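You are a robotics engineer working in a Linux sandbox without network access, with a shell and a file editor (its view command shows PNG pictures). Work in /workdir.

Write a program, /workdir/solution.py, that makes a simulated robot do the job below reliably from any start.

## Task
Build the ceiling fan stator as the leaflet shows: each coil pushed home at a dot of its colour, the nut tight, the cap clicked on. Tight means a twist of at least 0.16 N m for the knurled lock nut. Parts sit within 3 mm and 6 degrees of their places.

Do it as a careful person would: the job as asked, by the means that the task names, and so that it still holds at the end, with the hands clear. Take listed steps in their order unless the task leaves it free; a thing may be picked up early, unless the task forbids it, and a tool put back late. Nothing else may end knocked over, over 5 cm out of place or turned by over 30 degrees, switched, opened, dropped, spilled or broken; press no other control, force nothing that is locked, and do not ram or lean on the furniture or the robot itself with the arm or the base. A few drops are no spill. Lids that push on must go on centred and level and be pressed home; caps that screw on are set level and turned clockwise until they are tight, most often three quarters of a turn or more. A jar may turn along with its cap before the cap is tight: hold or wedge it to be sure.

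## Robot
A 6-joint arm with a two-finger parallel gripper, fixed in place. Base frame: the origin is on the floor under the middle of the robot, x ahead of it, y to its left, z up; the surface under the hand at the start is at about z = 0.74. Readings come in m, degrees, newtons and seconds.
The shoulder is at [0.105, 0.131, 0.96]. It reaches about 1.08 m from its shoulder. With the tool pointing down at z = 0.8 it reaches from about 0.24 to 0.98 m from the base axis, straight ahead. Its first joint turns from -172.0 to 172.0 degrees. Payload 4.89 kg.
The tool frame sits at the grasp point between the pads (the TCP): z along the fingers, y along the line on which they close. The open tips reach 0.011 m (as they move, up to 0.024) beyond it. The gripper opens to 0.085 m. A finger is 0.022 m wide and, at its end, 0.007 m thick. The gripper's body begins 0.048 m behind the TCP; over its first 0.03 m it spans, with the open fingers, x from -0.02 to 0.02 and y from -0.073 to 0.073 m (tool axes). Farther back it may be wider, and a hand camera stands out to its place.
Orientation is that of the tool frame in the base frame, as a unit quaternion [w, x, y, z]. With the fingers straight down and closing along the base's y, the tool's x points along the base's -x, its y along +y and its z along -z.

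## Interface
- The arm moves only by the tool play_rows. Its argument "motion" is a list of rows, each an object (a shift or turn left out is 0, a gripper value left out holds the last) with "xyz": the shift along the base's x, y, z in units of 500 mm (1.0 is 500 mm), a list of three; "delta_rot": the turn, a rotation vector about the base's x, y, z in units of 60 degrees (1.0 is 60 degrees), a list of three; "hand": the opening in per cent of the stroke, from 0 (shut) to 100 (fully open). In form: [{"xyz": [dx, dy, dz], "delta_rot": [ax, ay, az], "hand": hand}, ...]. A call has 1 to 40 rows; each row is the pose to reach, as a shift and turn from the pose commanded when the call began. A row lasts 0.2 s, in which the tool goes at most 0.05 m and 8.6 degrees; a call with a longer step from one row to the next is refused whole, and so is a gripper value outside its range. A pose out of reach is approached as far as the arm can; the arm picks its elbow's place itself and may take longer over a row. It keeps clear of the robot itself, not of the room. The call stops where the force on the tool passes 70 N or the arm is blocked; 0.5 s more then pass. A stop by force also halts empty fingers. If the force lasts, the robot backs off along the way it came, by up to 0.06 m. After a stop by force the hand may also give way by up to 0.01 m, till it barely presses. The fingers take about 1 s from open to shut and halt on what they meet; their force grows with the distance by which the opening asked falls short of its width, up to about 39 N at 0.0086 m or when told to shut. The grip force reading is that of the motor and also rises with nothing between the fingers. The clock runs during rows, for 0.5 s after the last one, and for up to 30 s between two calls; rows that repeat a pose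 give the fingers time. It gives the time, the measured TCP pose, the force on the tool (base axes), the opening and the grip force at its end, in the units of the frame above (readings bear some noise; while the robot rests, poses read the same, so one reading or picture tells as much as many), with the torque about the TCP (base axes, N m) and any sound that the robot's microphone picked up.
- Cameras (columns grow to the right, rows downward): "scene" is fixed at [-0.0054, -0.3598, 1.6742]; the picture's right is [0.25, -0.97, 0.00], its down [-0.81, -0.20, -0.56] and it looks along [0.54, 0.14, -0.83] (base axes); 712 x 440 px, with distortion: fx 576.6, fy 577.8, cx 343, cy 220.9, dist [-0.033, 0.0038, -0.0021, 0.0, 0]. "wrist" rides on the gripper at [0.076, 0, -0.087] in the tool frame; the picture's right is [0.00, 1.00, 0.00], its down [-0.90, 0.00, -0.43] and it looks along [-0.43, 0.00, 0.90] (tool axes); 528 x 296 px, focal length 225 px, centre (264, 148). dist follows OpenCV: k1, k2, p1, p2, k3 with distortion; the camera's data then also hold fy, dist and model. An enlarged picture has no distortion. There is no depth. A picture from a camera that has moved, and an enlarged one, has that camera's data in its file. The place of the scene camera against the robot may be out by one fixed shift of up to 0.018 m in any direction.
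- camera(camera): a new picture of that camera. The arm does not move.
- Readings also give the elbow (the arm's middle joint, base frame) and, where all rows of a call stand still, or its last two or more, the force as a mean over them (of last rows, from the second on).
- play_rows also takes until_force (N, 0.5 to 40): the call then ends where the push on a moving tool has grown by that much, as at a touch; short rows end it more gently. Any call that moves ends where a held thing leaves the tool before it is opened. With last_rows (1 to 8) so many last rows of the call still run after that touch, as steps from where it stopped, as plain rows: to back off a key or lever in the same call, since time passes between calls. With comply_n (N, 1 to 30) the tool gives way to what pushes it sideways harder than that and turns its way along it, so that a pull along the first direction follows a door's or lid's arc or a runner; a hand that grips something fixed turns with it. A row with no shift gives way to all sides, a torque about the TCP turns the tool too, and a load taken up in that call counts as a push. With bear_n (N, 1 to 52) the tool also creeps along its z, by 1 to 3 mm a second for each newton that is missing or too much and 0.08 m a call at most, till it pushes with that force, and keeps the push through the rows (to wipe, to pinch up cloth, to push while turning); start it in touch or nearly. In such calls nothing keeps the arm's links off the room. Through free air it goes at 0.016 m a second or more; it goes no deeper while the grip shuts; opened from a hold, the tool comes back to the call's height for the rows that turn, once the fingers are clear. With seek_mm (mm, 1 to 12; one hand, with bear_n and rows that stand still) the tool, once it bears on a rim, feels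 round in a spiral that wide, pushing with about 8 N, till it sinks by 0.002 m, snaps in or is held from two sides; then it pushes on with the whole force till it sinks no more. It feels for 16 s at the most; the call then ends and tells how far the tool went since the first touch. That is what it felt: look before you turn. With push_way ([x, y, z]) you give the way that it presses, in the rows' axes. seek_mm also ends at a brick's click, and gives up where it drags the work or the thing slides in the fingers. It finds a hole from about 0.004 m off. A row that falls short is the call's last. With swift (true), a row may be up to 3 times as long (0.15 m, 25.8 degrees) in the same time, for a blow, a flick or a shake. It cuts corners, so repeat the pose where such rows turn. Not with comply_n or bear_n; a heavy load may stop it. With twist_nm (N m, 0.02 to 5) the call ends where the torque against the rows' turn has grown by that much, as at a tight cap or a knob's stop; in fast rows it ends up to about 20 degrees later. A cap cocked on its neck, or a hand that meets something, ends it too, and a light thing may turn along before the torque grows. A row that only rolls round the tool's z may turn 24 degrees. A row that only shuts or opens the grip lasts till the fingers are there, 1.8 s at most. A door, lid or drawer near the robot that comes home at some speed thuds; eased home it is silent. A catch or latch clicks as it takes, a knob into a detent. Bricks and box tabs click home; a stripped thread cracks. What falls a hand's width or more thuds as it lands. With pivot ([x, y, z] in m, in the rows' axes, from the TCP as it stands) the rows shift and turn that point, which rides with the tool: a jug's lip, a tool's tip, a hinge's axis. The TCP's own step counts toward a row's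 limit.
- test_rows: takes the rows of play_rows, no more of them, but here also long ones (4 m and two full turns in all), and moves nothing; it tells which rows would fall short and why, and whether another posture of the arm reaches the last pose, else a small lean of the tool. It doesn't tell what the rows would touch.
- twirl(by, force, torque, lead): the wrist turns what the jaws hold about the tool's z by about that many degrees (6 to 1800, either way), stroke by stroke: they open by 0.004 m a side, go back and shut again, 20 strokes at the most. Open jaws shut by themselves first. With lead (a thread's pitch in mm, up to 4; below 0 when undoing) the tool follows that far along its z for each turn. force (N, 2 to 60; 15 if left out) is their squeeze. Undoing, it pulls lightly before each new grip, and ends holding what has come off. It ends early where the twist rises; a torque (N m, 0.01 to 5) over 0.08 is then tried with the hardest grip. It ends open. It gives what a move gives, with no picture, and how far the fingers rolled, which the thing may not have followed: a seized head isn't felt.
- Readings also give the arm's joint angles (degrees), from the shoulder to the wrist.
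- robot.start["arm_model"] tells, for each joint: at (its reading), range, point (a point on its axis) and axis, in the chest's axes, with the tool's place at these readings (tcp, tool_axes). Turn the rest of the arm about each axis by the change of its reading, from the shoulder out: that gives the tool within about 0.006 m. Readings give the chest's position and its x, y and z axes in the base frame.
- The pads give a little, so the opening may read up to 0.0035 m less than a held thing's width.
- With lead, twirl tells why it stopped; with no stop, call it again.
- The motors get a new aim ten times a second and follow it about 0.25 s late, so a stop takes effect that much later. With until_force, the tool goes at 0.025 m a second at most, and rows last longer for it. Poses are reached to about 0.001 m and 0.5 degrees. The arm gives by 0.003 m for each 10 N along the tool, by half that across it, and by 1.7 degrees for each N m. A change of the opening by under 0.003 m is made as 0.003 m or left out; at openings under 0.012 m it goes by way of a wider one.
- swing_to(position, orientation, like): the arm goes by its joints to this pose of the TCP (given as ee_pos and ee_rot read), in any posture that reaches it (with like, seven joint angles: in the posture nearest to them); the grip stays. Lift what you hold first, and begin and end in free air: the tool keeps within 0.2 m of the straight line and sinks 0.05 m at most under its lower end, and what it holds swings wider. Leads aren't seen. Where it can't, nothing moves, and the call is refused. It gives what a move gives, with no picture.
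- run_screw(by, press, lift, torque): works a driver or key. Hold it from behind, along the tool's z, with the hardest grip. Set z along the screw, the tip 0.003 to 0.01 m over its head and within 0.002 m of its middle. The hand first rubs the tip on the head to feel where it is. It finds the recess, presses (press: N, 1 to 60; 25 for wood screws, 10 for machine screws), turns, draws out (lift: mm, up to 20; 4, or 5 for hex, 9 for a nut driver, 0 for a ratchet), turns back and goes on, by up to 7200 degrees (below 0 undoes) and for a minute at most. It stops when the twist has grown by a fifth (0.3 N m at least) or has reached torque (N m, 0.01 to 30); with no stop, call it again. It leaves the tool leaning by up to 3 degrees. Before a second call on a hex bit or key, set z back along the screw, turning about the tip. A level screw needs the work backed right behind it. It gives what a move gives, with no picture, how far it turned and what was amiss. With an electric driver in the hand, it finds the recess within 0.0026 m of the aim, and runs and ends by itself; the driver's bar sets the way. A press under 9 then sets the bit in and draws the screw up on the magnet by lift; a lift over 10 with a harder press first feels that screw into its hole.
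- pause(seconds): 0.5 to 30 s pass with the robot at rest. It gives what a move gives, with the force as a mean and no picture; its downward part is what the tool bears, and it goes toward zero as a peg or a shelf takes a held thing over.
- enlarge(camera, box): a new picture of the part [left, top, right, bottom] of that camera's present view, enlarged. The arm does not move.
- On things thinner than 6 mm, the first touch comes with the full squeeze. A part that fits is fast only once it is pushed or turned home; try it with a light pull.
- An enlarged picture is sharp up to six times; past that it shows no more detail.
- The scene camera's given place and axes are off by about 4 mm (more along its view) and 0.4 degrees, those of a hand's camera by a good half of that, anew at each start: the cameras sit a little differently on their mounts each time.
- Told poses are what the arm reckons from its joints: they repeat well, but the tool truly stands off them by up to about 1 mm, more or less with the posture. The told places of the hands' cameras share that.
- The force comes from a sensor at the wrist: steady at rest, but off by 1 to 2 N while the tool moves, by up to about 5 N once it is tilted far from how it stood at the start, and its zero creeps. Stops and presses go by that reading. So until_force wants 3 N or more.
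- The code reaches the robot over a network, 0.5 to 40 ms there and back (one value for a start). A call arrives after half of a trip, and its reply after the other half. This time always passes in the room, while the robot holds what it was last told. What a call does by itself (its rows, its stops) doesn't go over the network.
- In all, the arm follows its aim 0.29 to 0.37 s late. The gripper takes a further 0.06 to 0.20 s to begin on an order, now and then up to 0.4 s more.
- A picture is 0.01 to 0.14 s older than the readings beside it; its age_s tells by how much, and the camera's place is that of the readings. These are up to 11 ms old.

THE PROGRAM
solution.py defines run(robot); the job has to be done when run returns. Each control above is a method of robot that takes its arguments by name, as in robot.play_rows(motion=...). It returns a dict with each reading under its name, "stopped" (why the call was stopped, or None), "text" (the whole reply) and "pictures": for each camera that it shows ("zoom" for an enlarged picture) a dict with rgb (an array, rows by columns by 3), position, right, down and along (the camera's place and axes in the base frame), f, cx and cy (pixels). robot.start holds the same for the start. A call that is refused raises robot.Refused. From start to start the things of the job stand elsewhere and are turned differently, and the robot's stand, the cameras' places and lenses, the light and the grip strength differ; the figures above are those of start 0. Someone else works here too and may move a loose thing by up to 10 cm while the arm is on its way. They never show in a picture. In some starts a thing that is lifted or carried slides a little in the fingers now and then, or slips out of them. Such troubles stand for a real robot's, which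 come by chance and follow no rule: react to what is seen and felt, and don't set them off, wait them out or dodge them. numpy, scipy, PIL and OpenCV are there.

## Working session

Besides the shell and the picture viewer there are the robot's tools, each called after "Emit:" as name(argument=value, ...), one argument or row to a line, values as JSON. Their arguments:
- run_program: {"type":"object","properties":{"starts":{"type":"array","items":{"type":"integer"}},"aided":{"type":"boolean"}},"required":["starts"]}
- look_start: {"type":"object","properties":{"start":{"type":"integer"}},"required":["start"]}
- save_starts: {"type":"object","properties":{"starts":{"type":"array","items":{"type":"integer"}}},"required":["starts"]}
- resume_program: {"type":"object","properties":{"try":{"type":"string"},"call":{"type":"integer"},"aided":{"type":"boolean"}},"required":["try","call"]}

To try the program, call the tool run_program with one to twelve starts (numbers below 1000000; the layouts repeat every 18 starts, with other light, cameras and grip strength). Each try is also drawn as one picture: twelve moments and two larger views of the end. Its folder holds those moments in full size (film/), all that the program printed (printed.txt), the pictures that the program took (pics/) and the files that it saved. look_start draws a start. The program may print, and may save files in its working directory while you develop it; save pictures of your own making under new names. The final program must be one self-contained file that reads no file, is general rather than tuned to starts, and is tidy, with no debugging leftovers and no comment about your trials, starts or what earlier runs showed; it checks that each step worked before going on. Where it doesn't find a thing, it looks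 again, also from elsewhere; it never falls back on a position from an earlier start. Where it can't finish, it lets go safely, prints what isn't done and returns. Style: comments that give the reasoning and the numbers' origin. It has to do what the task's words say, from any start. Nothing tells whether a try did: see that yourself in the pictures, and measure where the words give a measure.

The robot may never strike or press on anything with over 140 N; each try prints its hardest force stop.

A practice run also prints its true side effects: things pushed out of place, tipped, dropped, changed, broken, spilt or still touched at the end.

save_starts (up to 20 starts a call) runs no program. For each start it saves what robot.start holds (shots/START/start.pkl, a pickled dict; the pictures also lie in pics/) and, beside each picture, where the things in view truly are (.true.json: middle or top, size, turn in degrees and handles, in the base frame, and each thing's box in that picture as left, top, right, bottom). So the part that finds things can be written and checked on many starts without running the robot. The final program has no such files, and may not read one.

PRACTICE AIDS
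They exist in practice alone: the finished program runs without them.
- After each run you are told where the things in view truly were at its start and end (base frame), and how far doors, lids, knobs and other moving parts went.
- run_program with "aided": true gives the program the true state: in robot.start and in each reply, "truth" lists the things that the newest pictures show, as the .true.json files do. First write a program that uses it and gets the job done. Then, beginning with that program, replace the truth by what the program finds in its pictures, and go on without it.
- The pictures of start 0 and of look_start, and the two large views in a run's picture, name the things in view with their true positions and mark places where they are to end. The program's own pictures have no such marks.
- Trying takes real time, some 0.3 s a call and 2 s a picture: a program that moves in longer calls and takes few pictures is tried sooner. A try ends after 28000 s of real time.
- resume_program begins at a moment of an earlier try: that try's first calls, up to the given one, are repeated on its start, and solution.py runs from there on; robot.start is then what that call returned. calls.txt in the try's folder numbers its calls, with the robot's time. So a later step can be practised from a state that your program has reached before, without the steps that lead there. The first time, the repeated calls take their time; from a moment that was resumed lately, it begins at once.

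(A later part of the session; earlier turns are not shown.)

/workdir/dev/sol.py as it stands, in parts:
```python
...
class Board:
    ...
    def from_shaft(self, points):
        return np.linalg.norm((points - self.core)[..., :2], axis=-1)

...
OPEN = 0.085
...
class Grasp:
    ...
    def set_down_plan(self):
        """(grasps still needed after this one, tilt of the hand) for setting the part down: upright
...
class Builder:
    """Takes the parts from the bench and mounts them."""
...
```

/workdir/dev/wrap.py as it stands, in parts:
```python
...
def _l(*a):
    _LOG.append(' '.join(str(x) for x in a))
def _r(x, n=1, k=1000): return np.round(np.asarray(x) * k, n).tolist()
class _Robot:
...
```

```bash
cd /workdir && cat > dev/inject.py <<'E'


# ======================= practice only: drop the load now and then, to exercise the recovery
_RNG = [None]; _INJ = {'left': None, 'b': None, 'count': {}}
_pk0 = Builder.pick
def _pk1(b, part, g):
    if _RNG[0] is None: _RNG[0] = np.random.default_rng(int(abs(b.core[0] * 1e7 + b.core[1] * 1e6)) + SEED)
    n = _INJ['count'].get(part.kind.name, 0); _INJ['b'] = b
    p = (P_RING if part.kind.is_round else P_COIL) if n < 1 + (not part.kind.is_round) else 0
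    _INJ['left'] = int(_RNG[0].integers(1, 60 if part.kind.is_round else 45)) if _RNG[0].random() < p else None
    return _pk0(b, part, g)
Builder.pick = _pk1
_ga = _Robot.__getattr__
def _ga1(s, name):
    call = _ga(s, name)
    if name != 'play_rows': return call
    def f(**kw):
        b, rows = _INJ['b'], kw['motion']
        if _INJ['left'] is None or not b.arm.load_width or 'bear_n' in kw: return call(**kw)
        if _INJ['left'] >= len(rows):
            _INJ['left'] -= len(rows); return call(**kw)
        i, _INJ['left'] = _INJ['left'], None
        at = b.arm.aim.p + 0.5 * np.array(rows[i]['xyz'])
        if b.bench.board.from_shaft(at) < 0.1 and at[2] < b.core[2] + 0.04 or 'until_force' in kw and at[2] < b.core[2]: return call(**kw)
        name = b.grasp.kind.name; _INJ['count'][name] = _INJ['count'].get(name, 0) + 1
        wide = 100 * (b.arm.opening + 0.008) / OPEN
        call(motion=rows[:i] + [dict(rows[i], hand=wide)] * 3)
        r = dict(call(motion=[{'hand': 0}])); r['stopped'] = 'held thing left (injected)'
        _l('* INJECT', name, 'from shaft %.0f' % (1000 * b.bench.board.from_shaft(at)), 'z %.3f' % at[2], _r(at, 3, 1))
        return r
    return f
_Robot.__getattr__ = _ga1
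E
cat > build.sh <<'E'
#!/bin/bash
# ./build.sh -> final file;  ./build.sh dev -> with logging wrapper;  ./build.sh dev P_COIL P_RING SEED -> also injected drops
cd /workdir; cat src/*.py > dev/sol.py; cp dev/sol.py solution.py
[ "$1" = dev ] && cat dev/wrap.py >> solution.py
[ -n "$2" ] && { cat dev/inject.py >> solution.py; echo "P_COIL, P_RING, SEED = $2, $3, $4" >> solution.py; }
python3 -m pyflakes dev/sol.py 2>/dev/null; python3 -c "import sys; sys.path.insert(0,'/workdir'); import solution"
E
./build.sh dev 0.12 0.6 1
grep -n "slipped" -B1 runs/018_start*/log.txt | grep -v PRINT | grep -v '^--' | cut -c1-260 | head -20
```

```text
runs/018_start23/log.txt-717-#603 1059.1 play_ 9  [0.5835, -0.5575, 0.8569] [-1.1, 0.2, -0.3] -0.01 0.0 31.8 ['stopped in row 5: the held thing left the tool; the commanded pose is now the measured one']
runs/018_start23/log.txt-792-#667 1166.6 play_ 3  [0.5531, -0.4462, 0.8273] [-0.4, 0.1, 0.4] -0.02 0.0003 1.6 ['stopped in row 3: the held thing left the tool; the commanded pose is now the measured one']
runs/018_start23/log.txt-918-#775 1522.2 play_ 5  [0.4397, -0.5313, 0.8274] [-0.9, -0.5, -0.3] 0.05 0.0 27.3 ['stopped in row 5: the held thing left the tool; the commanded pose is now the measured one']
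runs/018_start23/log.txt-1441-#1226 2535.4 play_ 6  [0.5915, -0.4694, 0.8668] [-0.9, -0.2, -0.2] -0.02 0.0 23.0 ['heard: thud', 'stopped in row 6: the held thing left the tool; the commanded pose is now the measured one']
runs/018_start28/log.txt-442-#360 583.2 play_ 4  [0.9506, -0.1003, 0.8189] [-0.4, 0.7, 0.4] 0.0 0.0 19.3 ['stopped in row 4: the held thing left the tool; the commanded pose is now the measured one']
runs/018_start30/log.txt-164-#127 206.8 play_ 4  [0.7768, -0.0419, 0.8183] [-0.9, 0.1, 0.5] 0.0 0.0 20.0 ['stopped in row 4: the held thing left the tool; the commanded pose is now the measured one']
runs/018_start32/log.txt-614-#515 887.3 play_ 5  [0.5646, -0.4264, 0.8625] [-0.2, -0.4, -1.2] -0.01 0.0048 1.3 ['stopped in row 5: the held thing left the tool; the commanded pose is now the measured one']
runs/018_start33/log.txt-194-#151 243.9 play_ 4  [0.7052, -0.0143, 0.8018] [-0.1, -0.5, -0.5] 0.0 0.0 19.0 ['heard: thud', 'stopped in row 4: the held thing left the tool; the commanded pose is now the measured one']
runs/018_start35/log.txt-292-#235 380.4 play_ 22  [0.6559, -0.4491, 0.828] [0.1, -0.3, 0.2] 0.04 0.0 30.9 ['stopped in row 22: the held thing left the tool; the commanded pose is now the measured one']
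runs/018_start35/log.txt-312-#252 407.8 play_ 4  [0.6551, -0.4818, 0.8191] [-0.2, -0.4, -0.5] 0.0 0.0 19.1 ['stopped in row 4: the held thing left the tool; the commanded pose is now the measured one']
runs/018_start35/log.txt-509-#419 678.3 play_ 4  [0.89, -0.1914, 0.82] [0.2, -0.4, -0.1] 0.0 0.0 18.9 ['stopped in row 4: the held thing left the tool; the commanded pose is now the measured one']
runs/018_start52/log.txt-743-#627 1021.7 play_ 4  [0.3715, -0.3865, 0.8077] [-0.2, 0.1, 1.0] -0.01 0.0 24.8 ['stopped in row 3: the held thing left the tool; the commanded pose is now the measured one']
```

Emit:
run_program(
  starts=[15,17,5,0,1,2,3,4,8,9,12,13],
  aided=true,
)

```text
start 15: the program ran to its end; ended at 1669 s after 897 calls; force stops 0; side effects: none; picture: runs/019_start15/film.png
truly, at the start (base frame, m): red coil middle [0.911, -0.276, 0.766], turned -34.0 degrees; red coil middle [0.944, -0.234, 0.766], turned 118.0 degrees; yellow coil middle [0.955, -0.125, 0.766], turned 126.0 degrees; yellow coil middle [0.859, -0.202, 0.766], turned -135.0 degrees; blue coil middle [0.848, 0.003, 0.766], turned 179.0 degrees; blue coil middle [0.931, -0.07, 0.766], turned -78.0 degrees; red coil middle [0.735, -0.03, 0.751], turned -124.0 degrees; red coil middle [0.899, -0.176, 0.766], turned 136.0 degrees; yellow coil middle [0.798, -0.161, 0.766], turned 138.0 degrees; yellow coil middle [0.885, -0.101, 0.766], turned 141.0 degrees; blue coil middle [0.996, -0.183, 0.766], turned 121.0 degrees; blue coil middle [0.706, -0.086, 0.754], turned -72.0 degrees; joint cup middle [0.631, -0.463, 0.757], turned 40.0 degrees; shaft spacer middle [0.485, -0.472, 0.762], turned 119.0 degrees; shaft bearing middle [0.592, -0.39, 0.757], turned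 56.0 degrees; fibre washer middle [0.534, -0.484, 0.763], turned -135.0 degrees
truly, at the end (base frame, m): red coil middle [0.777, -0.27, 0.809], turned -135.0 degrees; red coil middle [0.751, -0.255, 0.809], turned 75.0 degrees; yellow coil middle [0.75, -0.369, 0.809], turned -75.0 degrees; yellow coil middle [0.721, -0.255, 0.809], turned -75.0 degrees; blue coil middle [0.792, -0.328, 0.809], turned -15.0 degrees; blue coil middle [0.678, -0.327, 0.809], turned 15.0 degrees; red coil middle [0.72, -0.369, 0.809], turned -105.0 degrees; red coil middle [0.694, -0.354, 0.809], turned 45.0 degrees; yellow coil middle [0.777, -0.354, 0.809], turned -45.0 degrees; yellow coil middle [0.694, -0.27, 0.809], turned 135.0 degrees; blue coil middle [0.679, -0.296, 0.809], turned 165.0 degrees; blue coil middle [0.793, -0.297, 0.809], turned -165.0 degrees; joint cup middle [0.736, -0.312, 0.821], turned 50.0 degrees; shaft spacer middle [0.736, -0.312, 0.829], turned 142.0 degrees; shaft bearing middle [0.736, -0.312, 0.844], turned 67.0 degrees; knurled lock nut middle [0.735, -0.312, 0.859], turned -116.0 degrees
98 Trying again: the part slipped out of the fingers
187 Trying again: the coil does not go onto its tooth
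250 Trying again: the part slipped out of the fingers
368 Trying again: the part slipped out of the fingers
536 Trying again: the fingers did not close on the blue coil
894 The stator is built.

start 17: the program ran to its end; ended at 1436 s after 769 calls; force stops 0; side effects: none; picture: runs/019_start17/film.png
truly, at the start (base frame, m): red coil middle [0.84, -0.294, 0.766], turned 26.0 degrees; red coil middle [0.828, -0.228, 0.766], turned -156.0 degrees; yellow coil middle [0.831, -0.159, 0.766], turned -135.0 degrees; yellow coil middle [0.753, -0.237, 0.766], turned -135.0 degrees; blue coil middle [0.728, -0.058, 0.766], turned 151.0 degrees; blue coil middle [0.788, -0.117, 0.766], turned -45.0 degrees; red coil middle [0.667, -0.09, 0.766], turned -16.0 degrees; red coil middle [0.792, -0.198, 0.766], turned -135.0 degrees; yellow coil middle [0.697, -0.214, 0.766], turned -1.0 degrees; yellow coil middle [0.75, -0.156, 0.766], turned -45.0 degrees; blue coil middle [0.889, -0.19, 0.766], turned 92.0 degrees; blue coil middle [0.646, -0.188, 0.766], turned -75.0 degrees; joint cup middle [0.544, -0.549, 0.757], turned -38.0 degrees; shaft spacer middle [0.408, -0.435, 0.762], turned 108.0 degrees; shaft bearing middle [0.587, -0.477, 0.757], turned -124.0 degrees; fibre washer middle [0.428, -0.52, 0.763], turned -135.0 degrees
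truly, at the end (base frame, m): red coil middle [0.672, -0.305, 0.809], turned -135.0 degrees; red coil middle [0.588, -0.389, 0.809], turned -135.0 degrees; yellow coil middle [0.671, -0.389, 0.809], turned 135.0 degrees; yellow coil middle [0.588, -0.305, 0.809], turned 135.0 degrees; blue coil middle [0.687, -0.332, 0.809], turned 15.0 degrees; blue coil middle [0.573, -0.362, 0.809], turned 15.0 degrees; red coil middle [0.614, -0.404, 0.809], turned 75.0 degrees; red coil middle [0.645, -0.29, 0.809], turned 75.0 degrees; yellow coil middle [0.615, -0.29, 0.809], turned 105.0 degrees; yellow coil middle [0.645, -0.404, 0.809], turned 105.0 degrees; blue coil middle [0.687, -0.362, 0.809], turned -15.0 degrees; blue coil middle [0.573, -0.331, 0.809], turned -15.0 degrees; joint cup middle [0.63, -0.347, 0.821], turned -21.0 degrees; shaft spacer middle [0.63, -0.347, 0.829], turned -156.0 degrees; shaft bearing middle [0.63, -0.347, 0.844], turned -89.0 degrees; knurled lock nut middle [0.63, -0.347, 0.858], turned 128.0 degrees
104 Trying again: the part slipped out of the fingers
170 Trying again: the part slipped out of the fingers
560 Trying again: the part slipped out of the fingers
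653 Trying again: the part slipped out of the fingers
766 The stator is built.

start 5: the program ran to its end; ended at 1083 s after 683 calls; force stops 0; side effects: none; picture: runs/019_start5/film.png
truly, at the start (base frame, m): red coil middle [0.844, -0.375, 0.766], turned 113.0 degrees; red coil middle [0.925, -0.346, 0.766], turned 23.0 degrees; yellow coil middle [0.902, -0.23, 0.766], turned -135.0 degrees; yellow coil middle [0.812, -0.327, 0.766], turned -149.0 degrees; blue coil middle [0.776, -0.125, 0.766], turned -14.0 degrees; blue coil middle [0.884, -0.174, 0.766], turned 172.0 degrees; red coil middle [0.687, -0.153, 0.751], turned -95.0 degrees; red coil middle [0.863, -0.269, 0.766], turned -135.0 degrees; yellow coil middle [0.727, -0.266, 0.766], turned 32.0 degrees; yellow coil middle [0.82, -0.226, 0.766], turned -45.0 degrees; blue coil middle [1.0, -0.25, 0.751], turned -179.0 degrees; blue coil middle [0.69, -0.218, 0.766], turned -159.0 degrees; joint cup middle [0.578, -0.562, 0.757], turned 179.0 degrees; shaft spacer middle [0.505, -0.653, 0.762], turned -171.0 degrees; shaft bearing middle [0.554, -0.447, 0.757], turned -82.0 degrees; fibre washer middle [0.499, -0.59, 0.763], turned -135.0 degrees
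truly, at the end (base frame, m): red coil middle [0.741, -0.375, 0.809], turned 45.0 degrees; red coil middle [0.658, -0.459, 0.809], turned -135.0 degrees; yellow coil middle [0.741, -0.459, 0.809], turned 135.0 degrees; yellow coil middle [0.685, -0.36, 0.809], turned 105.0 degrees; blue coil middle [0.643, -0.432, 0.809], turned 15.0 degrees; blue coil middle [0.757, -0.433, 0.809], turned 165.0 degrees; red coil middle [0.684, -0.474, 0.809], turned -105.0 degrees; red coil middle [0.716, -0.36, 0.809], turned 75.0 degrees; yellow coil middle [0.658, -0.375, 0.809], turned -45.0 degrees; yellow coil middle [0.714, -0.474, 0.809], turned 105.0 degrees; blue coil middle [0.757, -0.402, 0.809], turned -165.0 degrees; blue coil middle [0.643, -0.401, 0.809], turned 165.0 degrees; joint cup middle [0.661, -0.464, 0.828], turned -165.0 degrees; shaft spacer middle [0.505, -0.653, 0.762], turned -171.0 degrees; shaft bearing middle [0.554, -0.447, 0.757], turned -82.0 degrees; fibre washer middle [0.498, -0.59, 0.763], turned -135.0 degrees
140 Trying again: the fingers did not close on the red coil
559 Trying again: the part slipped out of the fingers
680 Gave up: no loose joint cup is to be seen. Not done: joint cup, spacer, bearing, washer, n

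start 0: the program ran to its end; ended at 1538 s after 834 calls; force stops 0; side effects: none; picture: runs/019_start0/film.png
truly, at the start (base frame, m): red coil middle [0.767, -0.279, 0.766], turned 87.0 degrees; red coil middle [0.817, -0.235, 0.766], turned 82.0 degrees; yellow coil middle [0.793, -0.101, 0.766], turned -75.0 degrees; yellow coil middle [0.694, -0.182, 0.766], turned 48.0 degrees; blue coil middle [0.732, 0.03, 0.751], turned 118.0 degrees; blue coil middle [0.789, -0.03, 0.751], turned -121.0 degrees; red coil middle [0.672, -0.078, 0.766], turned -135.0 degrees; red coil middle [0.739, -0.163, 0.766], turned -113.0 degrees; yellow coil middle [0.664, -0.139, 0.766], turned 78.0 degrees; yellow coil middle [0.714, -0.12, 0.766], turned -45.0 degrees; blue coil middle [0.878, -0.182, 0.766], turned 7.0 degrees; blue coil middle [0.598, -0.052, 0.76], turned 87.0 degrees; joint cup middle [0.421, -0.57, 0.757], turned 126.0 degrees; shaft spacer middle [0.548, -0.433, 0.762], turned -78.0 degrees; shaft bearing middle [0.525, -0.504, 0.757], turned -135.0 degrees; fibre washer middle [0.392, -0.484, 0.763], turned -135.0 degrees
truly, at the end (base frame, m): red coil middle [0.636, -0.27, 0.809], turned 45.0 degrees; red coil middle [0.552, -0.353, 0.809], turned -135.0 degrees; yellow coil middle [0.609, -0.369, 0.809], turned 105.0 degrees; yellow coil middle [0.58, -0.254, 0.809], turned -75.0 degrees; blue coil middle [0.651, -0.296, 0.809], turned -165.0 degrees; blue coil middle [0.651, -0.327, 0.809], turned 165.0 degrees; red coil middle [0.578, -0.368, 0.809], turned -105.0 degrees; red coil middle [0.61, -0.255, 0.809], turned -105.0 degrees; yellow coil middle [0.553, -0.269, 0.809], turned 135.0 degrees; yellow coil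 middle [0.635, -0.354, 0.809], turned 135.0 degrees; blue coil middle [0.537, -0.296, 0.809], turned -15.0 degrees; blue coil middle [0.537, -0.327, 0.809], turned -165.0 degrees; joint cup middle [0.594, -0.311, 0.821], turned -123.0 degrees; shaft spacer middle [0.594, -0.311, 0.829], turned -12.0 degrees; shaft bearing middle [0.594, -0.312, 0.844], turned -118.0 degrees; knurled lock nut middle [0.594, -0.311, 0.858], turned -115.0 degrees
52 Trying again: the fingers did not close on the red coil
226 Trying again: the part slipped out of the fingers
272 Trying again: the part slipped out of the fingers
584 Trying again: the part slipped out of the fingers
658 Trying again: the part slipped out of the fingers
738 Trying again: the part slipped out of the fingers
802 Trying again: the part slipped out of the fingers
831 The stator is built.

start 1: the program ran to its end; ended at 1374 s after 731 calls; force stops 0; side effects: none; picture: runs/019_start1/film.png
truly, at the start (base frame, m): red coil middle [0.749, -0.183, 0.766], turned -90.0 degrees; red coil middle [0.799, -0.134, 0.766], turned -45.0 degrees; yellow coil middle [0.795, -0.053, 0.766], turned -135.0 degrees; yellow coil middle [0.718, -0.131, 0.766], turned -135.0 degrees; blue coil middle [0.668, 0.093, 0.754], turned 73.0 degrees; blue coil middle [0.753, -0.011, 0.766], turned -45.0 degrees; red coil middle [0.655, 0.035, 0.766], turned 142.0 degrees; red coil middle [0.732, -0.087, 0.766], turned -31.0 degrees; yellow coil middle [0.675, -0.088, 0.766], turned -45.0 degrees; yellow coil middle [0.709, -0.023, 0.766], turned -5.0 degrees; blue coil middle [0.883, -0.056, 0.751], turned 170.0 degrees; blue coil middle [0.613, -0.086, 0.766], turned -149.0 degrees; joint cup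 middle [0.485, -0.484, 0.757], turned 165.0 degrees; shaft spacer middle [0.452, -0.377, 0.762], turned -159.0 degrees; shaft bearing middle [0.472, -0.312, 0.757], turned -82.0 degrees; fibre washer middle [0.392, -0.414, 0.763], turned -135.0 degrees
truly, at the end (base frame, m): red coil middle [0.636, -0.199, 0.809], turned -136.0 degrees; red coil middle [0.552, -0.282, 0.809], turned 44.0 degrees; yellow coil middle [0.635, -0.283, 0.809], turned 134.0 degrees; yellow coil middle [0.58, -0.183, 0.809], turned 104.0 degrees; blue coil middle [0.651, -0.257, 0.809], turned -16.0 degrees; blue coil middle [0.537, -0.255, 0.809], turned 14.0 degrees; red coil middle [0.578, -0.297, 0.809], turned -106.0 degrees; red coil middle [0.61, -0.184, 0.809], turned -106.0 degrees; yellow coil middle [0.553, -0.198, 0.809], turned -46.0 degrees; yellow coil middle [0.608, -0.298, 0.809], turned 104.0 degrees; blue coil middle [0.651, -0.226, 0.809], turned 14.0 degrees; blue coil middle [0.537, -0.224, 0.809], turned 164.0 degrees; joint cup middle [0.594, -0.24, 0.821], turned -173.0 degrees; shaft spacer middle [0.594, -0.241, 0.829], turned -137.0 degrees; shaft bearing middle [0.594, -0.241, 0.844], turned -112.0 degrees; knurled lock nut middle [0.594, -0.24, 0.858], turned 8.0 degrees
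52 Trying again: the fingers did not close on the red coil
414 Trying again: the part slipped out of the fingers
548 Trying again: the part slipped out of the fingers
679 Trying again: the part slipped out of the fingers
728 The stator is built.

start 2: the program ran to its end; ended at 1608 s after 887 calls; force stops 0; side effects: none; picture: runs/019_start2/film.png
truly, at the start (base frame, m): red coil middle [0.901, -0.157, 0.766], turned 105.0 degrees; red coil middle [0.885, -0.097, 0.766], turned -79.0 degrees; yellow coil middle [0.94, 0.039, 0.751], turned -34.0 degrees; yellow coil middle [0.812, -0.129, 0.766], turned -78.0 degrees; blue coil middle [0.799, 0.092, 0.766], turned 126.0 degrees; blue coil middle [0.859, 0.025, 0.766], turned -45.0 degrees; red coil middle [0.732, 0.043, 0.766], turned -71.0 degrees; red coil middle [0.863, -0.034, 0.766], turned 178.0 degrees; yellow coil middle [0.781, -0.053, 0.766], turned -45.0 degrees; yellow coil middle [0.82, -0.014, 0.766], turned -45.0 degrees; blue coil middle [0.962, -0.101, 0.766], turned -75.0 degrees; blue coil middle [0.749, 0.003, 0.766], turned 39.0 degrees; joint cup middle [0.62, -0.418, 0.757], turned -31.0 degrees; shaft spacer middle [0.579, -0.277, 0.762], turned 18.0 degrees; shaft bearing middle [0.551, -0.325, 0.757], turned -135.0 degrees; fibre washer middle [0.498, -0.378, 0.763], turned -135.0 degrees
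truly, at the end (base frame, m): red coil middle [0.742, -0.164, 0.809], turned 45.0 degrees; red coil middle [0.716, -0.149, 0.809], turned -105.0 degrees; yellow coil middle [0.742, -0.248, 0.809], turned -45.0 degrees; yellow coil middle [0.659, -0.163, 0.809], turned -45.0 degrees; blue coil middle [0.758, -0.19, 0.809], turned 16.0 degrees; blue coil middle [0.643, -0.221, 0.809], turned 15.0 degrees; red coil middle [0.685, -0.262, 0.809], turned -105.0 degrees; red coil middle [0.659, -0.247, 0.809], turned -135.0 degrees; yellow coil middle [0.686, -0.148, 0.809], turned -75.0 degrees; yellow coil middle [0.715, -0.263, 0.809], turned 105.0 degrees; blue coil middle [0.757, -0.221, 0.809], turned -15.0 degrees; blue coil middle [0.644, -0.19, 0.809], turned -15.0 degrees; joint cup middle [0.701, -0.205, 0.821], turned -15.0 degrees; shaft spacer middle [0.701, -0.206, 0.829], turned 93.0 degrees; shaft bearing middle [0.701, -0.206, 0.844], turned -174.0 degrees; knurled lock nut middle [0.701, -0.205, 0.858], turned -24.0 degrees
104 Trying again: the part slipped out of the fingers
248 Trying again: the part slipped out of the fingers
461 Trying again: the part slipped out of the fingers
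612 Trying again: the fingers did not close on the bearing
671 Trying again: the part slipped out of the fingers
695 Trying again: the fingers did not close on the washer
714 Trying again: the fingers did not close on the washer
734 Trying again: the fingers did not close on the washer
753 Trying again: the fingers did not close on the washer
772 Trying again: the fingers did not close on the washer
857 Trying again: the part slipped out of the fingers
884 The stator is built.

start 3: the program ran to its end; ended at 1432 s after 755 calls; force stops 0; side effects: none; picture: runs/019_start3/film.png
truly, at the start (base frame, m): red coil middle [0.891, -0.279, 0.766], turned 166.0 degrees; red coil middle [0.908, -0.226, 0.766], turned 172.0 degrees; yellow coil middle [0.949, -0.14, 0.766], turned -65.0 degrees; yellow coil middle [0.839, -0.236, 0.766], turned 74.0 degrees; blue coil middle [0.782, -0.013, 0.754], turned 50.0 degrees; blue coil middle [0.919, -0.078, 0.766], turned -152.0 degrees; red coil middle [0.813, -0.078, 0.766], turned -135.0 degrees; red coil middle [0.898, -0.163, 0.766], turned -135.0 degrees; yellow coil middle [0.826, -0.181, 0.766], turned 160.0 degrees; yellow coil middle [0.856, -0.12, 0.766], turned -45.0 degrees; blue coil middle [1.013, -0.158, 0.766], turned 90.0 degrees; blue coil middle [0.739, -0.104, 0.766], turned -70.0 degrees; joint cup middle [0.678, -0.486, 0.757], turned -62.0 degrees; shaft spacer middle [0.676, -0.399, 0.762], turned 38.0 degrees; shaft bearing middle [0.597, -0.379, 0.757], turned -51.0 degrees; fibre washer middle [0.534, -0.484, 0.763], turned -135.0 degrees
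truly, at the end (base frame, m): red coil middle [0.778, -0.27, 0.809], turned 44.0 degrees; red coil middle [0.752, -0.255, 0.809], turned 74.0 degrees; yellow coil middle [0.777, -0.354, 0.809], turned -46.0 degrees; yellow coil middle [0.721, -0.254, 0.809], turned 104.0 degrees; blue coil middle [0.793, -0.297, 0.809], turned 15.0 degrees; blue coil middle [0.678, -0.326, 0.809], turned -166.0 degrees; red coil middle [0.719, -0.368, 0.809], turned -106.0 degrees; red coil middle [0.693, -0.352, 0.809], turned -135.0 degrees; yellow coil middle [0.695, -0.269, 0.809], turned 134.0 degrees; yellow coil middle [0.75, -0.369, 0.809], turned 104.0 degrees; blue coil middle [0.793, -0.328, 0.809], turned -16.0 degrees; blue coil middle [0.679, -0.295, 0.809], turned -16.0 degrees; joint cup middle [0.735, -0.312, 0.821], turned -50.0 degrees; shaft spacer middle [0.736, -0.311, 0.829], turned -59.0 degrees; shaft bearing middle [0.736, -0.311, 0.844], turned -87.0 degrees; knurled lock nut middle [0.736, -0.311, 0.859], turned -85.0 degrees
184 Trying again: the part slipped out of the fingers
481 Trying again: the part slipped out of the fingers
531 Trying again: the part slipped out of the fingers
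565 Trying again: the part slipped out of the fingers
575 Trying again: the bearing is not on the shaft
667 Trying again: the part slipped out of the fingers
724 Trying again: the part slipped out of the fingers
752 The stator is built.

start 4: the program ran to its end; ended at 1521 s after 814 calls; force stops 0; side effects: none; picture: runs/019_start4/film.png
truly, at the start (base frame, m): red coil middle [0.778, -0.316, 0.766], turned 62.0 degrees; red coil middle [0.799, -0.276, 0.766], turned -45.0 degrees; yellow coil middle [0.795, -0.195, 0.766], turned -135.0 degrees; yellow coil middle [0.718, -0.272, 0.766], turned -135.0 degrees; blue coil middle [0.676, -0.008, 0.751], turned -60.0 degrees; blue coil middle [0.776, -0.153, 0.766], turned 61.0 degrees; red coil middle [0.632, -0.112, 0.766], turned -152.0 degrees; red coil middle [0.757, -0.234, 0.766], turned -135.0 degrees; yellow coil middle [0.675, -0.23, 0.766], turned -45.0 degrees; yellow coil middle [0.714, -0.204, 0.766], turned 150.0 degrees; blue coil middle [0.864, -0.269, 0.766], turned -39.0 degrees; blue coil middle [0.603, -0.189, 0.766], turned 134.0 degrees; joint cup middle [0.522, -0.512, 0.757], turned -135.0 degrees; shaft spacer middle [0.437, -0.59, 0.762], turned 102.0 degrees; shaft bearing middle [0.468, -0.41, 0.757], turned 41.0 degrees; fibre washer middle [0.392, -0.555, 0.763], turned -135.0 degrees
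truly, at the end (base frame, m): red coil middle [0.635, -0.34, 0.809], turned 46.0 degrees; red coil middle [0.552, -0.424, 0.809], turned 46.0 degrees; yellow coil middle [0.61, -0.439, 0.809], turned -74.0 degrees; yellow coil middle [0.577, -0.325, 0.809], turned 106.0 degrees; blue coil middle [0.65, -0.366, 0.809], turned 16.0 degrees; blue coil middle [0.537, -0.398, 0.809], turned 16.0 degrees; red coil middle [0.579, -0.439, 0.809], turned 76.0 degrees; red coil middle [0.608, -0.325, 0.809], turned 76.0 degrees; yellow coil middle [0.551, -0.341, 0.809], turned -44.0 degrees; yellow coil middle [0.636, -0.424, 0.809], turned -44.0 degrees; blue coil middle [0.651, -0.397, 0.809], turned 166.0 degrees; blue coil middle [0.536, -0.367, 0.809], turned 166.0 degrees; joint cup middle [0.593, -0.382, 0.821], turned -106.0 degrees; shaft spacer middle [0.594, -0.383, 0.829], turned 158.0 degrees; shaft bearing middle [0.594, -0.382, 0.844], turned 8.0 degrees; knurled lock nut middle [0.594, -0.382, 0.859], turned 14.0 degrees
227 Trying again: the part slipped out of the fingers
495 Trying again: the coil does not go onto its tooth
608 Trying again: the part slipped out of the fingers
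636 Trying again: the part slipped out of the fingers
653 Trying again: the part slipped out of the fingers
811 The stator is built.

start 8: the program ran to its end; ended at 1361 s after 741 calls; force stops 0; side effects: none; picture: runs/019_start8/film.png
truly, at the start (base frame, m): red coil middle [0.76, -0.173, 0.766], turned -45.0 degrees; red coil middle [0.799, -0.134, 0.766], turned -45.0 degrees; yellow coil middle [0.8, -0.071, 0.766], turned -85.0 degrees; yellow coil middle [0.718, -0.131, 0.766], turned -135.0 degrees; blue coil middle [0.707, 0.014, 0.766], turned -91.0 degrees; blue coil middle [0.801, 0.032, 0.751], turned 144.0 degrees; red coil middle [0.669, -0.028, 0.766], turned 19.0 degrees; red coil middle [0.765, -0.105, 0.766], turned -117.0 degrees; yellow coil middle [0.675, -0.088, 0.766], turned -45.0 degrees; yellow coil middle [0.742, -0.049, 0.766], turned 150.0 degrees; blue coil middle [0.838, -0.095, 0.766], turned -45.0 degrees; blue coil middle [0.605, 0.041, 0.751], turned 5.0 degrees; joint cup middle [0.546, -0.376, 0.757], turned -52.0 degrees; shaft spacer middle [0.389, -0.47, 0.762], turned -163.0 degrees; shaft bearing middle [0.467, -0.279, 0.757], turned 96.0 degrees; fibre washer middle [0.392, -0.414, 0.763], turned -135.0 degrees
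truly, at the end (base frame, m): red coil middle [0.636, -0.199, 0.809], turned -135.0 degrees; red coil middle [0.578, -0.297, 0.809], turned 75.0 degrees; yellow coil middle [0.609, -0.298, 0.809], turned -75.0 degrees; yellow coil middle [0.579, -0.183, 0.809], turned 105.0 degrees; blue coil middle [0.537, -0.225, 0.809], turned -15.0 degrees; blue coil middle [0.651, -0.226, 0.809], turned -165.0 degrees; red coil middle [0.552, -0.282, 0.809], turned 45.0 degrees; red coil middle [0.61, -0.184, 0.809], turned 75.0 degrees; yellow coil middle [0.553, -0.198, 0.809], turned -45.0 degrees; yellow coil middle [0.635, -0.283, 0.809], turned 135.0 degrees; blue coil middle [0.537, -0.256, 0.809], turned 15.0 degrees; blue coil middle [0.651, -0.257, 0.809], turned 165.0 degrees; joint cup middle [0.594, -0.241, 0.821], turned -26.0 degrees; shaft spacer middle [0.594, -0.241, 0.829], turned -60.0 degrees; shaft bearing middle [0.594, -0.241, 0.844], turned 69.0 degrees; knurled lock nut middle [0.594, -0.241, 0.858], turned 6.0 degrees
206 Trying again: the fingers did not close on the yellow coil
566 Trying again: the part slipped out of the fingers
590 Trying again: the part slipped out of the fingers
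639 Trying again: the part slipped out of the fingers
738 The stator is built.

start 9: the program ran to its end; ended at 1465 s after 776 calls; force stops 0; side effects: none; picture: runs/019_start9/film.png
truly, at the start (base frame, m): red coil middle [0.834, -0.202, 0.766], turned 119.0 degrees; red coil middle [0.898, -0.167, 0.766], turned 53.0 degrees; yellow coil middle [0.875, -0.055, 0.766], turned -81.0 degrees; yellow coil middle [0.781, -0.157, 0.766], turned 59.0 degrees; blue coil middle [0.753, 0.104, 0.754], turned 59.0 degrees; blue coil middle [0.791, 0.0, 0.766], turned -159.0 degrees; red coil middle [0.693, 0.045, 0.754], turned -1.0 degrees; red coil middle [0.827, -0.092, 0.766], turned -135.0 degrees; yellow coil middle [0.729, -0.06, 0.766], turned 102.0 degrees; yellow coil middle [0.785, -0.049, 0.766], turned -45.0 degrees; blue coil middle [0.938, -0.121, 0.766], turned 42.0 degrees; blue coil middle [0.657, 0.022, 0.754], turned 44.0 degrees; joint cup middle [0.515, -0.508, 0.757], turned -72.0 degrees; shaft spacer middle [0.605, -0.363, 0.762], turned 78.0 degrees; shaft bearing middle [0.597, -0.447, 0.757], turned 168.0 degrees; fibre washer middle [0.463, -0.414, 0.763], turned -135.0 degrees
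truly, at the end (base frame, m): red coil middle [0.707, -0.199, 0.809], turned 45.0 degrees; red coil middle [0.624, -0.283, 0.809], turned 45.0 degrees; yellow coil middle [0.681, -0.298, 0.809], turned -75.0 degrees; yellow coil middle [0.707, -0.283, 0.809], turned 135.0 degrees; blue coil middle [0.723, -0.225, 0.809], turned 15.0 degrees; blue coil middle [0.609, -0.225, 0.809], turned 165.0 degrees; red coil middle [0.65, -0.297, 0.809], turned 75.0 degrees; red coil middle [0.681, -0.184, 0.809], turned 75.0 degrees; yellow coil middle [0.65, -0.184, 0.809], turned 105.0 degrees; yellow coil middle [0.624, -0.199, 0.809], turned -45.0 degrees; blue coil middle [0.608, -0.256, 0.809], turned 15.0 degrees; blue coil middle [0.722, -0.256, 0.809], turned -15.0 degrees; joint cup middle [0.666, -0.241, 0.821], turned -60.0 degrees; shaft spacer middle [0.666, -0.241, 0.829], turned 121.0 degrees; shaft bearing middle [0.666, -0.241, 0.844], turned -179.0 degrees; knurled lock nut middle [0.665, -0.241, 0.858], turned -107.0 degrees
103 Trying again: the fingers did not close on the red coil
204 Trying again: the part slipped out of the fingers
277 Trying again: the part slipped out of the fingers
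594 Trying again: the part slipped out of the fingers
773 The stator is built.

start 12: the program ran to its end; ended at 751 s after 480 calls; force stops 0; side effects: cf coil11 on the floor; picture: runs/019_start12/film.png
truly, at the start (base frame, m): red coil middle [0.865, -0.232, 0.766], turned -89.0 degrees; red coil middle [0.922, -0.19, 0.766], turned -142.0 degrees; yellow coil middle [0.885, -0.08, 0.766], turned -10.0 degrees; yellow coil middle [0.824, -0.166, 0.766], turned -135.0 degrees; blue coil middle [0.765, -0.001, 0.766], turned -122.0 degrees; blue coil middle [0.844, -0.054, 0.766], turned -136.0 degrees; red coil middle [0.778, -0.042, 0.766], turned -135.0 degrees; red coil middle [0.863, -0.127, 0.766], turned -135.0 degrees; yellow coil middle [0.781, -0.124, 0.766], turned -45.0 degrees; yellow coil middle [0.82, -0.085, 0.766], turned -45.0 degrees; blue coil middle [0.944, -0.131, 0.766], turned -45.0 degrees; blue coil middle [0.694, 0.005, 0.751], turned -124.0 degrees; joint cup middle [0.643, -0.393, 0.757], turned -55.0 degrees; shaft spacer middle [0.551, -0.47, 0.762], turned -120.0 degrees; shaft bearing middle [0.528, -0.528, 0.757], turned -149.0 degrees; fibre washer middle [0.499, -0.449, 0.763], turned -135.0 degrees
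truly, at the end (base frame, m): red coil middle [0.742, -0.234, 0.809], turned -135.0 degrees; red coil middle [0.657, -0.319, 0.809], turned -136.0 degrees; yellow coil middle [0.742, -0.318, 0.809], turned -45.0 degrees; yellow coil middle [0.685, -0.218, 0.809], turned 105.0 degrees; blue coil middle [0.643, -0.291, 0.809], turned 15.0 degrees; blue coil middle [0.642, -0.26, 0.809], turned 165.0 degrees; red coil middle [0.684, -0.333, 0.809], turned 75.0 degrees; red coil middle [0.716, -0.218, 0.809], turned 75.0 degrees; yellow coil middle [0.658, -0.233, 0.809], turned -45.0 degrees; yellow coil middle [0.715, -0.333, 0.809], turned 105.0 degrees; blue coil middle [0.757, -0.291, 0.809], turned 165.0 degrees; blue coil middle [0.819, 0.371, 0.011], turned -177.0 degrees; joint cup middle [0.643, -0.393, 0.757], turned -55.0 degrees; shaft spacer middle [0.551, -0.47, 0.762], turned -120.0 degrees; shaft bearing middle [0.528, -0.527, 0.757], turned -149.0 degrees; fibre washer middle [0.499, -0.449, 0.763], turned -135.0 degrees
226 Trying again: a finger met something on its way down
415 Trying again: the part slipped out of the fingers
477 Gave up: no loose blue coil is to be seen. Not done: blue coil on tooth 12, pushing all co

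start 13: the program ran to its end; ended at 1482 s after 775 calls; force stops 0; side effects: none; picture: runs/019_start13/film.png
truly, at the start (base frame, m): red coil middle [0.797, -0.237, 0.766], turned 84.0 degrees; red coil middle [0.836, -0.19, 0.766], turned 56.0 degrees; yellow coil middle [0.831, -0.089, 0.766], turned -135.0 degrees; yellow coil middle [0.707, -0.176, 0.766], turned 6.0 degrees; blue coil middle [0.744, 0.02, 0.766], turned 35.0 degrees; blue coil middle [0.804, 0.032, 0.751], turned 128.0 degrees; red coil middle [0.643, -0.002, 0.754], turned -138.0 degrees; red coil middle [0.792, -0.127, 0.766], turned -135.0 degrees; yellow coil middle [0.694, -0.13, 0.766], turned 52.0 degrees; yellow coil middle [0.763, -0.072, 0.766], turned 99.0 degrees; blue coil middle [0.873, -0.051, 0.751], turned 40.0 degrees; blue coil middle [0.612, -0.082, 0.766], turned 168.0 degrees; joint cup middle [0.592, -0.439, 0.757], turned -66.0 degrees; shaft spacer middle [0.481, -0.365, 0.762], turned -25.0 degrees; shaft bearing middle [0.495, -0.308, 0.757], turned 160.0 degrees; fibre washer middle [0.428, -0.449, 0.763], turned -135.0 degrees
truly, at the end (base frame, m): red coil middle [0.671, -0.234, 0.809], turned 45.0 degrees; red coil middle [0.588, -0.317, 0.809], turned 45.0 degrees; yellow coil middle [0.671, -0.318, 0.809], turned 135.0 degrees; yellow coil middle [0.588, -0.233, 0.809], turned 135.0 degrees; blue coil middle [0.572, -0.291, 0.809], turned 15.0 degrees; blue coil middle [0.686, -0.292, 0.809], turned 165.0 degrees; red coil middle [0.613, -0.332, 0.809], turned 75.0 degrees; red coil middle [0.645, -0.219, 0.809], turned 75.0 degrees; yellow coil middle [0.615, -0.218, 0.809], turned -75.0 degrees; yellow coil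 middle [0.644, -0.333, 0.809], turned -75.0 degrees; blue coil middle [0.687, -0.261, 0.809], turned 15.0 degrees; blue coil middle [0.573, -0.26, 0.809], turned 165.0 degrees; joint cup middle [0.63, -0.276, 0.821], turned -59.0 degrees; shaft spacer middle [0.63, -0.276, 0.829], turned -4.0 degrees; shaft bearing middle [0.63, -0.276, 0.844], turned 127.0 degrees; knurled lock nut middle [0.629, -0.276, 0.858], turned -111.0 degrees
432 Trying again: the coil did not stay on its tooth
772 The stator is built.
```

```bash
cd /workdir; for s in 15 17 5 0 1 2 3 4 8 9 12 13; do echo "== $s"; grep '^\* INJECT\|^\* PRINT' runs/019_start$s/log.txt | grep -v 'is built' | cut -c3-100 | sed 's/PRINT Trying again: //' | tr '\n' ';' | sed 's/;the part slipped out of the fingers/ S/g'; echo; done
```

```text
== 15
the part slipped out of the fingers;the coil does not go onto its tooth;INJECT red coil from shaft 224 z 0.870 [0.843, -0.116, 0.87] S;INJECT yellow coil from shaft 148 z 0.827 [0.78, -0.171, 0.827] S;the fingers did not close on the blue coil;INJECT bearing from shaft 0 z 0.882 [0.735, -0.312, 0.882];
== 17
the part slipped out of the fingers;INJECT red coil from shaft 114 z 0.828 [0.515, -0.349, 0.828] S;INJECT spacer from shaft 191 z 0.845 [0.452, -0.417, 0.845] S;INJECT washer from shaft 0 z 0.906 [0.629, -0.346, 0.906] S;
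== 5
the fingers did not close on the red coil;INJECT joint cup from shaft 40 z 0.923 [0.673, -0.448, 0.923] S;PRINT Gave up: no loose joint cup is to be seen. Not done: joint cup, spacer, bearing, washer, nut;
== 0
the fingers did not close on the red coil S;INJECT yellow coil from shaft 205 z 0.828 [0.704, -0.138, 0.828] S;INJECT joint cup from shaft 311 z 0.828 [0.421, -0.571, 0.828] S;INJECT spacer from shaft 0 z 0.906 [0.594, -0.311, 0.906] S;INJECT nut from shaft 217 z 0.828 [0.385, -0.371, 0.828] S;INJECT cap from shaft 120 z 0.897 [0.486, -0.364, 0.897] S;
== 1
the fingers did not close on the red coil;INJECT blue coil from shaft 305 z 0.828 [0.853, -0.08, 0.828] S;INJECT joint cup from shaft 268 z 0.811 [0.484, -0.484, 0.811] S;INJECT nut from shaft 0 z 0.899 [0.594, -0.24, 0.899] S;
== 2
INJECT red coil from shaft 236 z 0.820 [0.863, -0.033, 0.82] S;INJECT yellow coil from shaft 105 z 0.850 [0.729, -0.306, 0.85] S;INJECT blue coil from shaft 313 z 0.829 [0.799, 0.092, 0.829] S;the fingers did not close on the bearing;INJECT washer from shaft 120 z 0.861 [0.61, -0.283, 0.861] S;the fingers did not close on the washer;the fingers did not close on the washer;the fingers did not close on the washer;the fingers did not close on the washer;the fingers did not close on the washer S;
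== 3
INJECT yellow coil from shaft 158 z 0.871 [0.826, -0.182, 0.871] S;INJECT joint cup from shaft 184 z 0.811 [0.678, -0.487, 0.811] S;INJECT spacer from shaft 0 z 0.893 [0.736, -0.312, 0.893] S;INJECT bearing from shaft 0 z 0.924 [0.736, -0.312, 0.924] S;the bearing is not on the shaft;INJECT nut from shaft 120 z 0.864 [0.616, -0.314, 0.864] S;INJECT cap from shaft 257 z 0.815 [0.505, -0.425, 0.815] S;
== 4
the part slipped out of the fingers;the coil does not go onto its tooth;INJECT joint cup from shaft 0 z 0.872 [0.593, -0.383, 0.872] S;INJECT spacer from shaft 120 z 0.872 [0.521, -0.479, 0.872] S S;
== 8
the fingers did not close on the yellow coil;INJECT joint cup from shaft 0 z 0.920 [0.594, -0.241, 0.92] S;INJECT spacer from shaft 307 z 0.820 [0.39, -0.47, 0.82] S;INJECT bearing from shaft 0 z 0.925 [0.594, -0.241, 0.925] S;
== 9
the fingers did not close on the red coil;INJECT yellow coil from shaft 115 z 0.871 [0.66, -0.127, 0.871] S;INJECT yellow coil from shaft 114 z 0.871 [0.745, -0.323, 0.871] S;INJECT joint cup from shaft 280 z 0.833 [0.528, -0.485, 0.833] S;
== 12
a finger met something on its way down;INJECT blue coil from shaft 263 z 0.871 [0.71, -0.013, 0.871] S;PRINT Gave up: no loose blue coil is to be seen. Not done: blue coil on tooth 12, pushing all coil;
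== 13
the coil did not stay on its tooth;
```

```bash
cd /workdir && grep -n -B14 -A14 'slipped out' runs/019_start12/log.txt | cut -c1-230; ls runs/019_start12/film | head -20
```

```text
497-#406 enlarge
498-* examine blue coil [0.692, 0.005, 0.751] tilt 90 yaw 54 q 0.53 rest 1 -> blue coil [0.693, 0.005, 0.751] tilt 90 yaw 56 q 0.63 rest 1 [('blue coil', [-0.8, 0.1, -0.1], -124.0, 90)] 1.1s
499-* pick blue coil final False tilt 33 w 22.0 open 28.0 gap 2.0 skew 0 lean -0 then -57 roll -165
500-#407 653.8 play_ 3  [0.7101, -0.1348, 0.9258] [-0.4, -0.6, -1.0] 0.01 0.0853 0.1 
501-#408 658.6 play_ 21  [0.7171, -0.011, 0.9258] [-0.8, -1.0, -0.9] -0.11 0.0275 0.0 
502-#409 660.7 play_ 7  [0.7173, -0.0113, 0.7954] [-0.7, -0.7, -0.7] -0.07 0.0275 0.2 
503-#410 662.7 play_ 7 {'until_force': 5} [0.702, -0.0007, 0.7659] [-0.5, -0.9, -0.5] -0.08 0.0275 0.1 
504-#411 664.2 play_ 1  [0.7013, -0.0007, 0.7661] [-0.9, -0.9, -0.9] -0.11 0.0221 42.0 
505-#412 665.7 play_ 4  [0.7014, -0.0008, 0.8015] [-0.5, -0.8, -1.6] -0.09 0.0221 41.8 
506-* set_down [0.739, -0.056, 0.776] 0.0s
507-#413 667.8 play_ 5  [0.7013, -0.0006, 0.8706] [-0.5, -0.3, -1.6] -0.06 0.0221 41.8 
508-#414 670.6 play_ 11  [0.7099, -0.0129, 0.8711] [-0.2, -1.2, -0.7] -0.02 0.03 0.1 ['heard: thud']
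509-#415 672.1 play_ 1  [0.7098, -0.0129, 0.8712] [-0.2, -0.9, -0.7] -0.02 0.0 31.2 ['heard: thud, thud']
510-* INJECT blue coil from shaft 263 z 0.871 [0.71, -0.013, 0.871]
511:* PRINT Trying again: the part slipped out of the fingers
512-#416 673.9 play_ 6  [0.7099, -0.0133, 0.9352] [-0.7, -0.7, -1.3] -0.07 0.0 31.2 
513-#417 675.2 play_ 3  [0.71, -0.0132, 0.936] [-0.4, -0.3, -1.2] -0.04 0.0 32.1 
514-#418 678.9 play_ 15  [0.7198, 0.0156, 1.0156] [-0.4, -0.7, -0.4] 0.0 0.0853 0.1 
515-#419 enlarge
516-#420 680.5 play_ 4  [0.6952, -0.0389, 1.0162] [0.2, -0.4, -0.4] 0.02 0.0853 0.1 
517-#421 enlarge
518-#422 684.1 play_ 13  [0.3239, -0.4053, 1.0161] [0.2, -0.2, -0.7] 0.03 0.0853 0.0 
519-#423 enlarge
520-#424 685.6 play_ 4  [0.3783, -0.3802, 1.0159] [-0.9, -1.2, -0.1] 0.02 0.0853 0.1 
521-#425 enlarge
522-#426 688.4 play_ 7  [0.4986, -0.579, 1.0157] [-0.3, -0.3, 0.1] 0.02 0.0853 0.0 
523-#427 enlarge
524-#428 690.0 play_ 4  [0.5526, -0.5537, 1.016] [-0.8, -0.5, -0.3] 0.02 0.0853 0.1 
525-#429 enlarge
00_0s.png
01_38s.png
02_77s.png
03_117s.png
04_146s.png
05_203s.png
06_253s.png
07_352s.png
08_438s.png
09_598s.png
10_700s.png
11_751s.png
```

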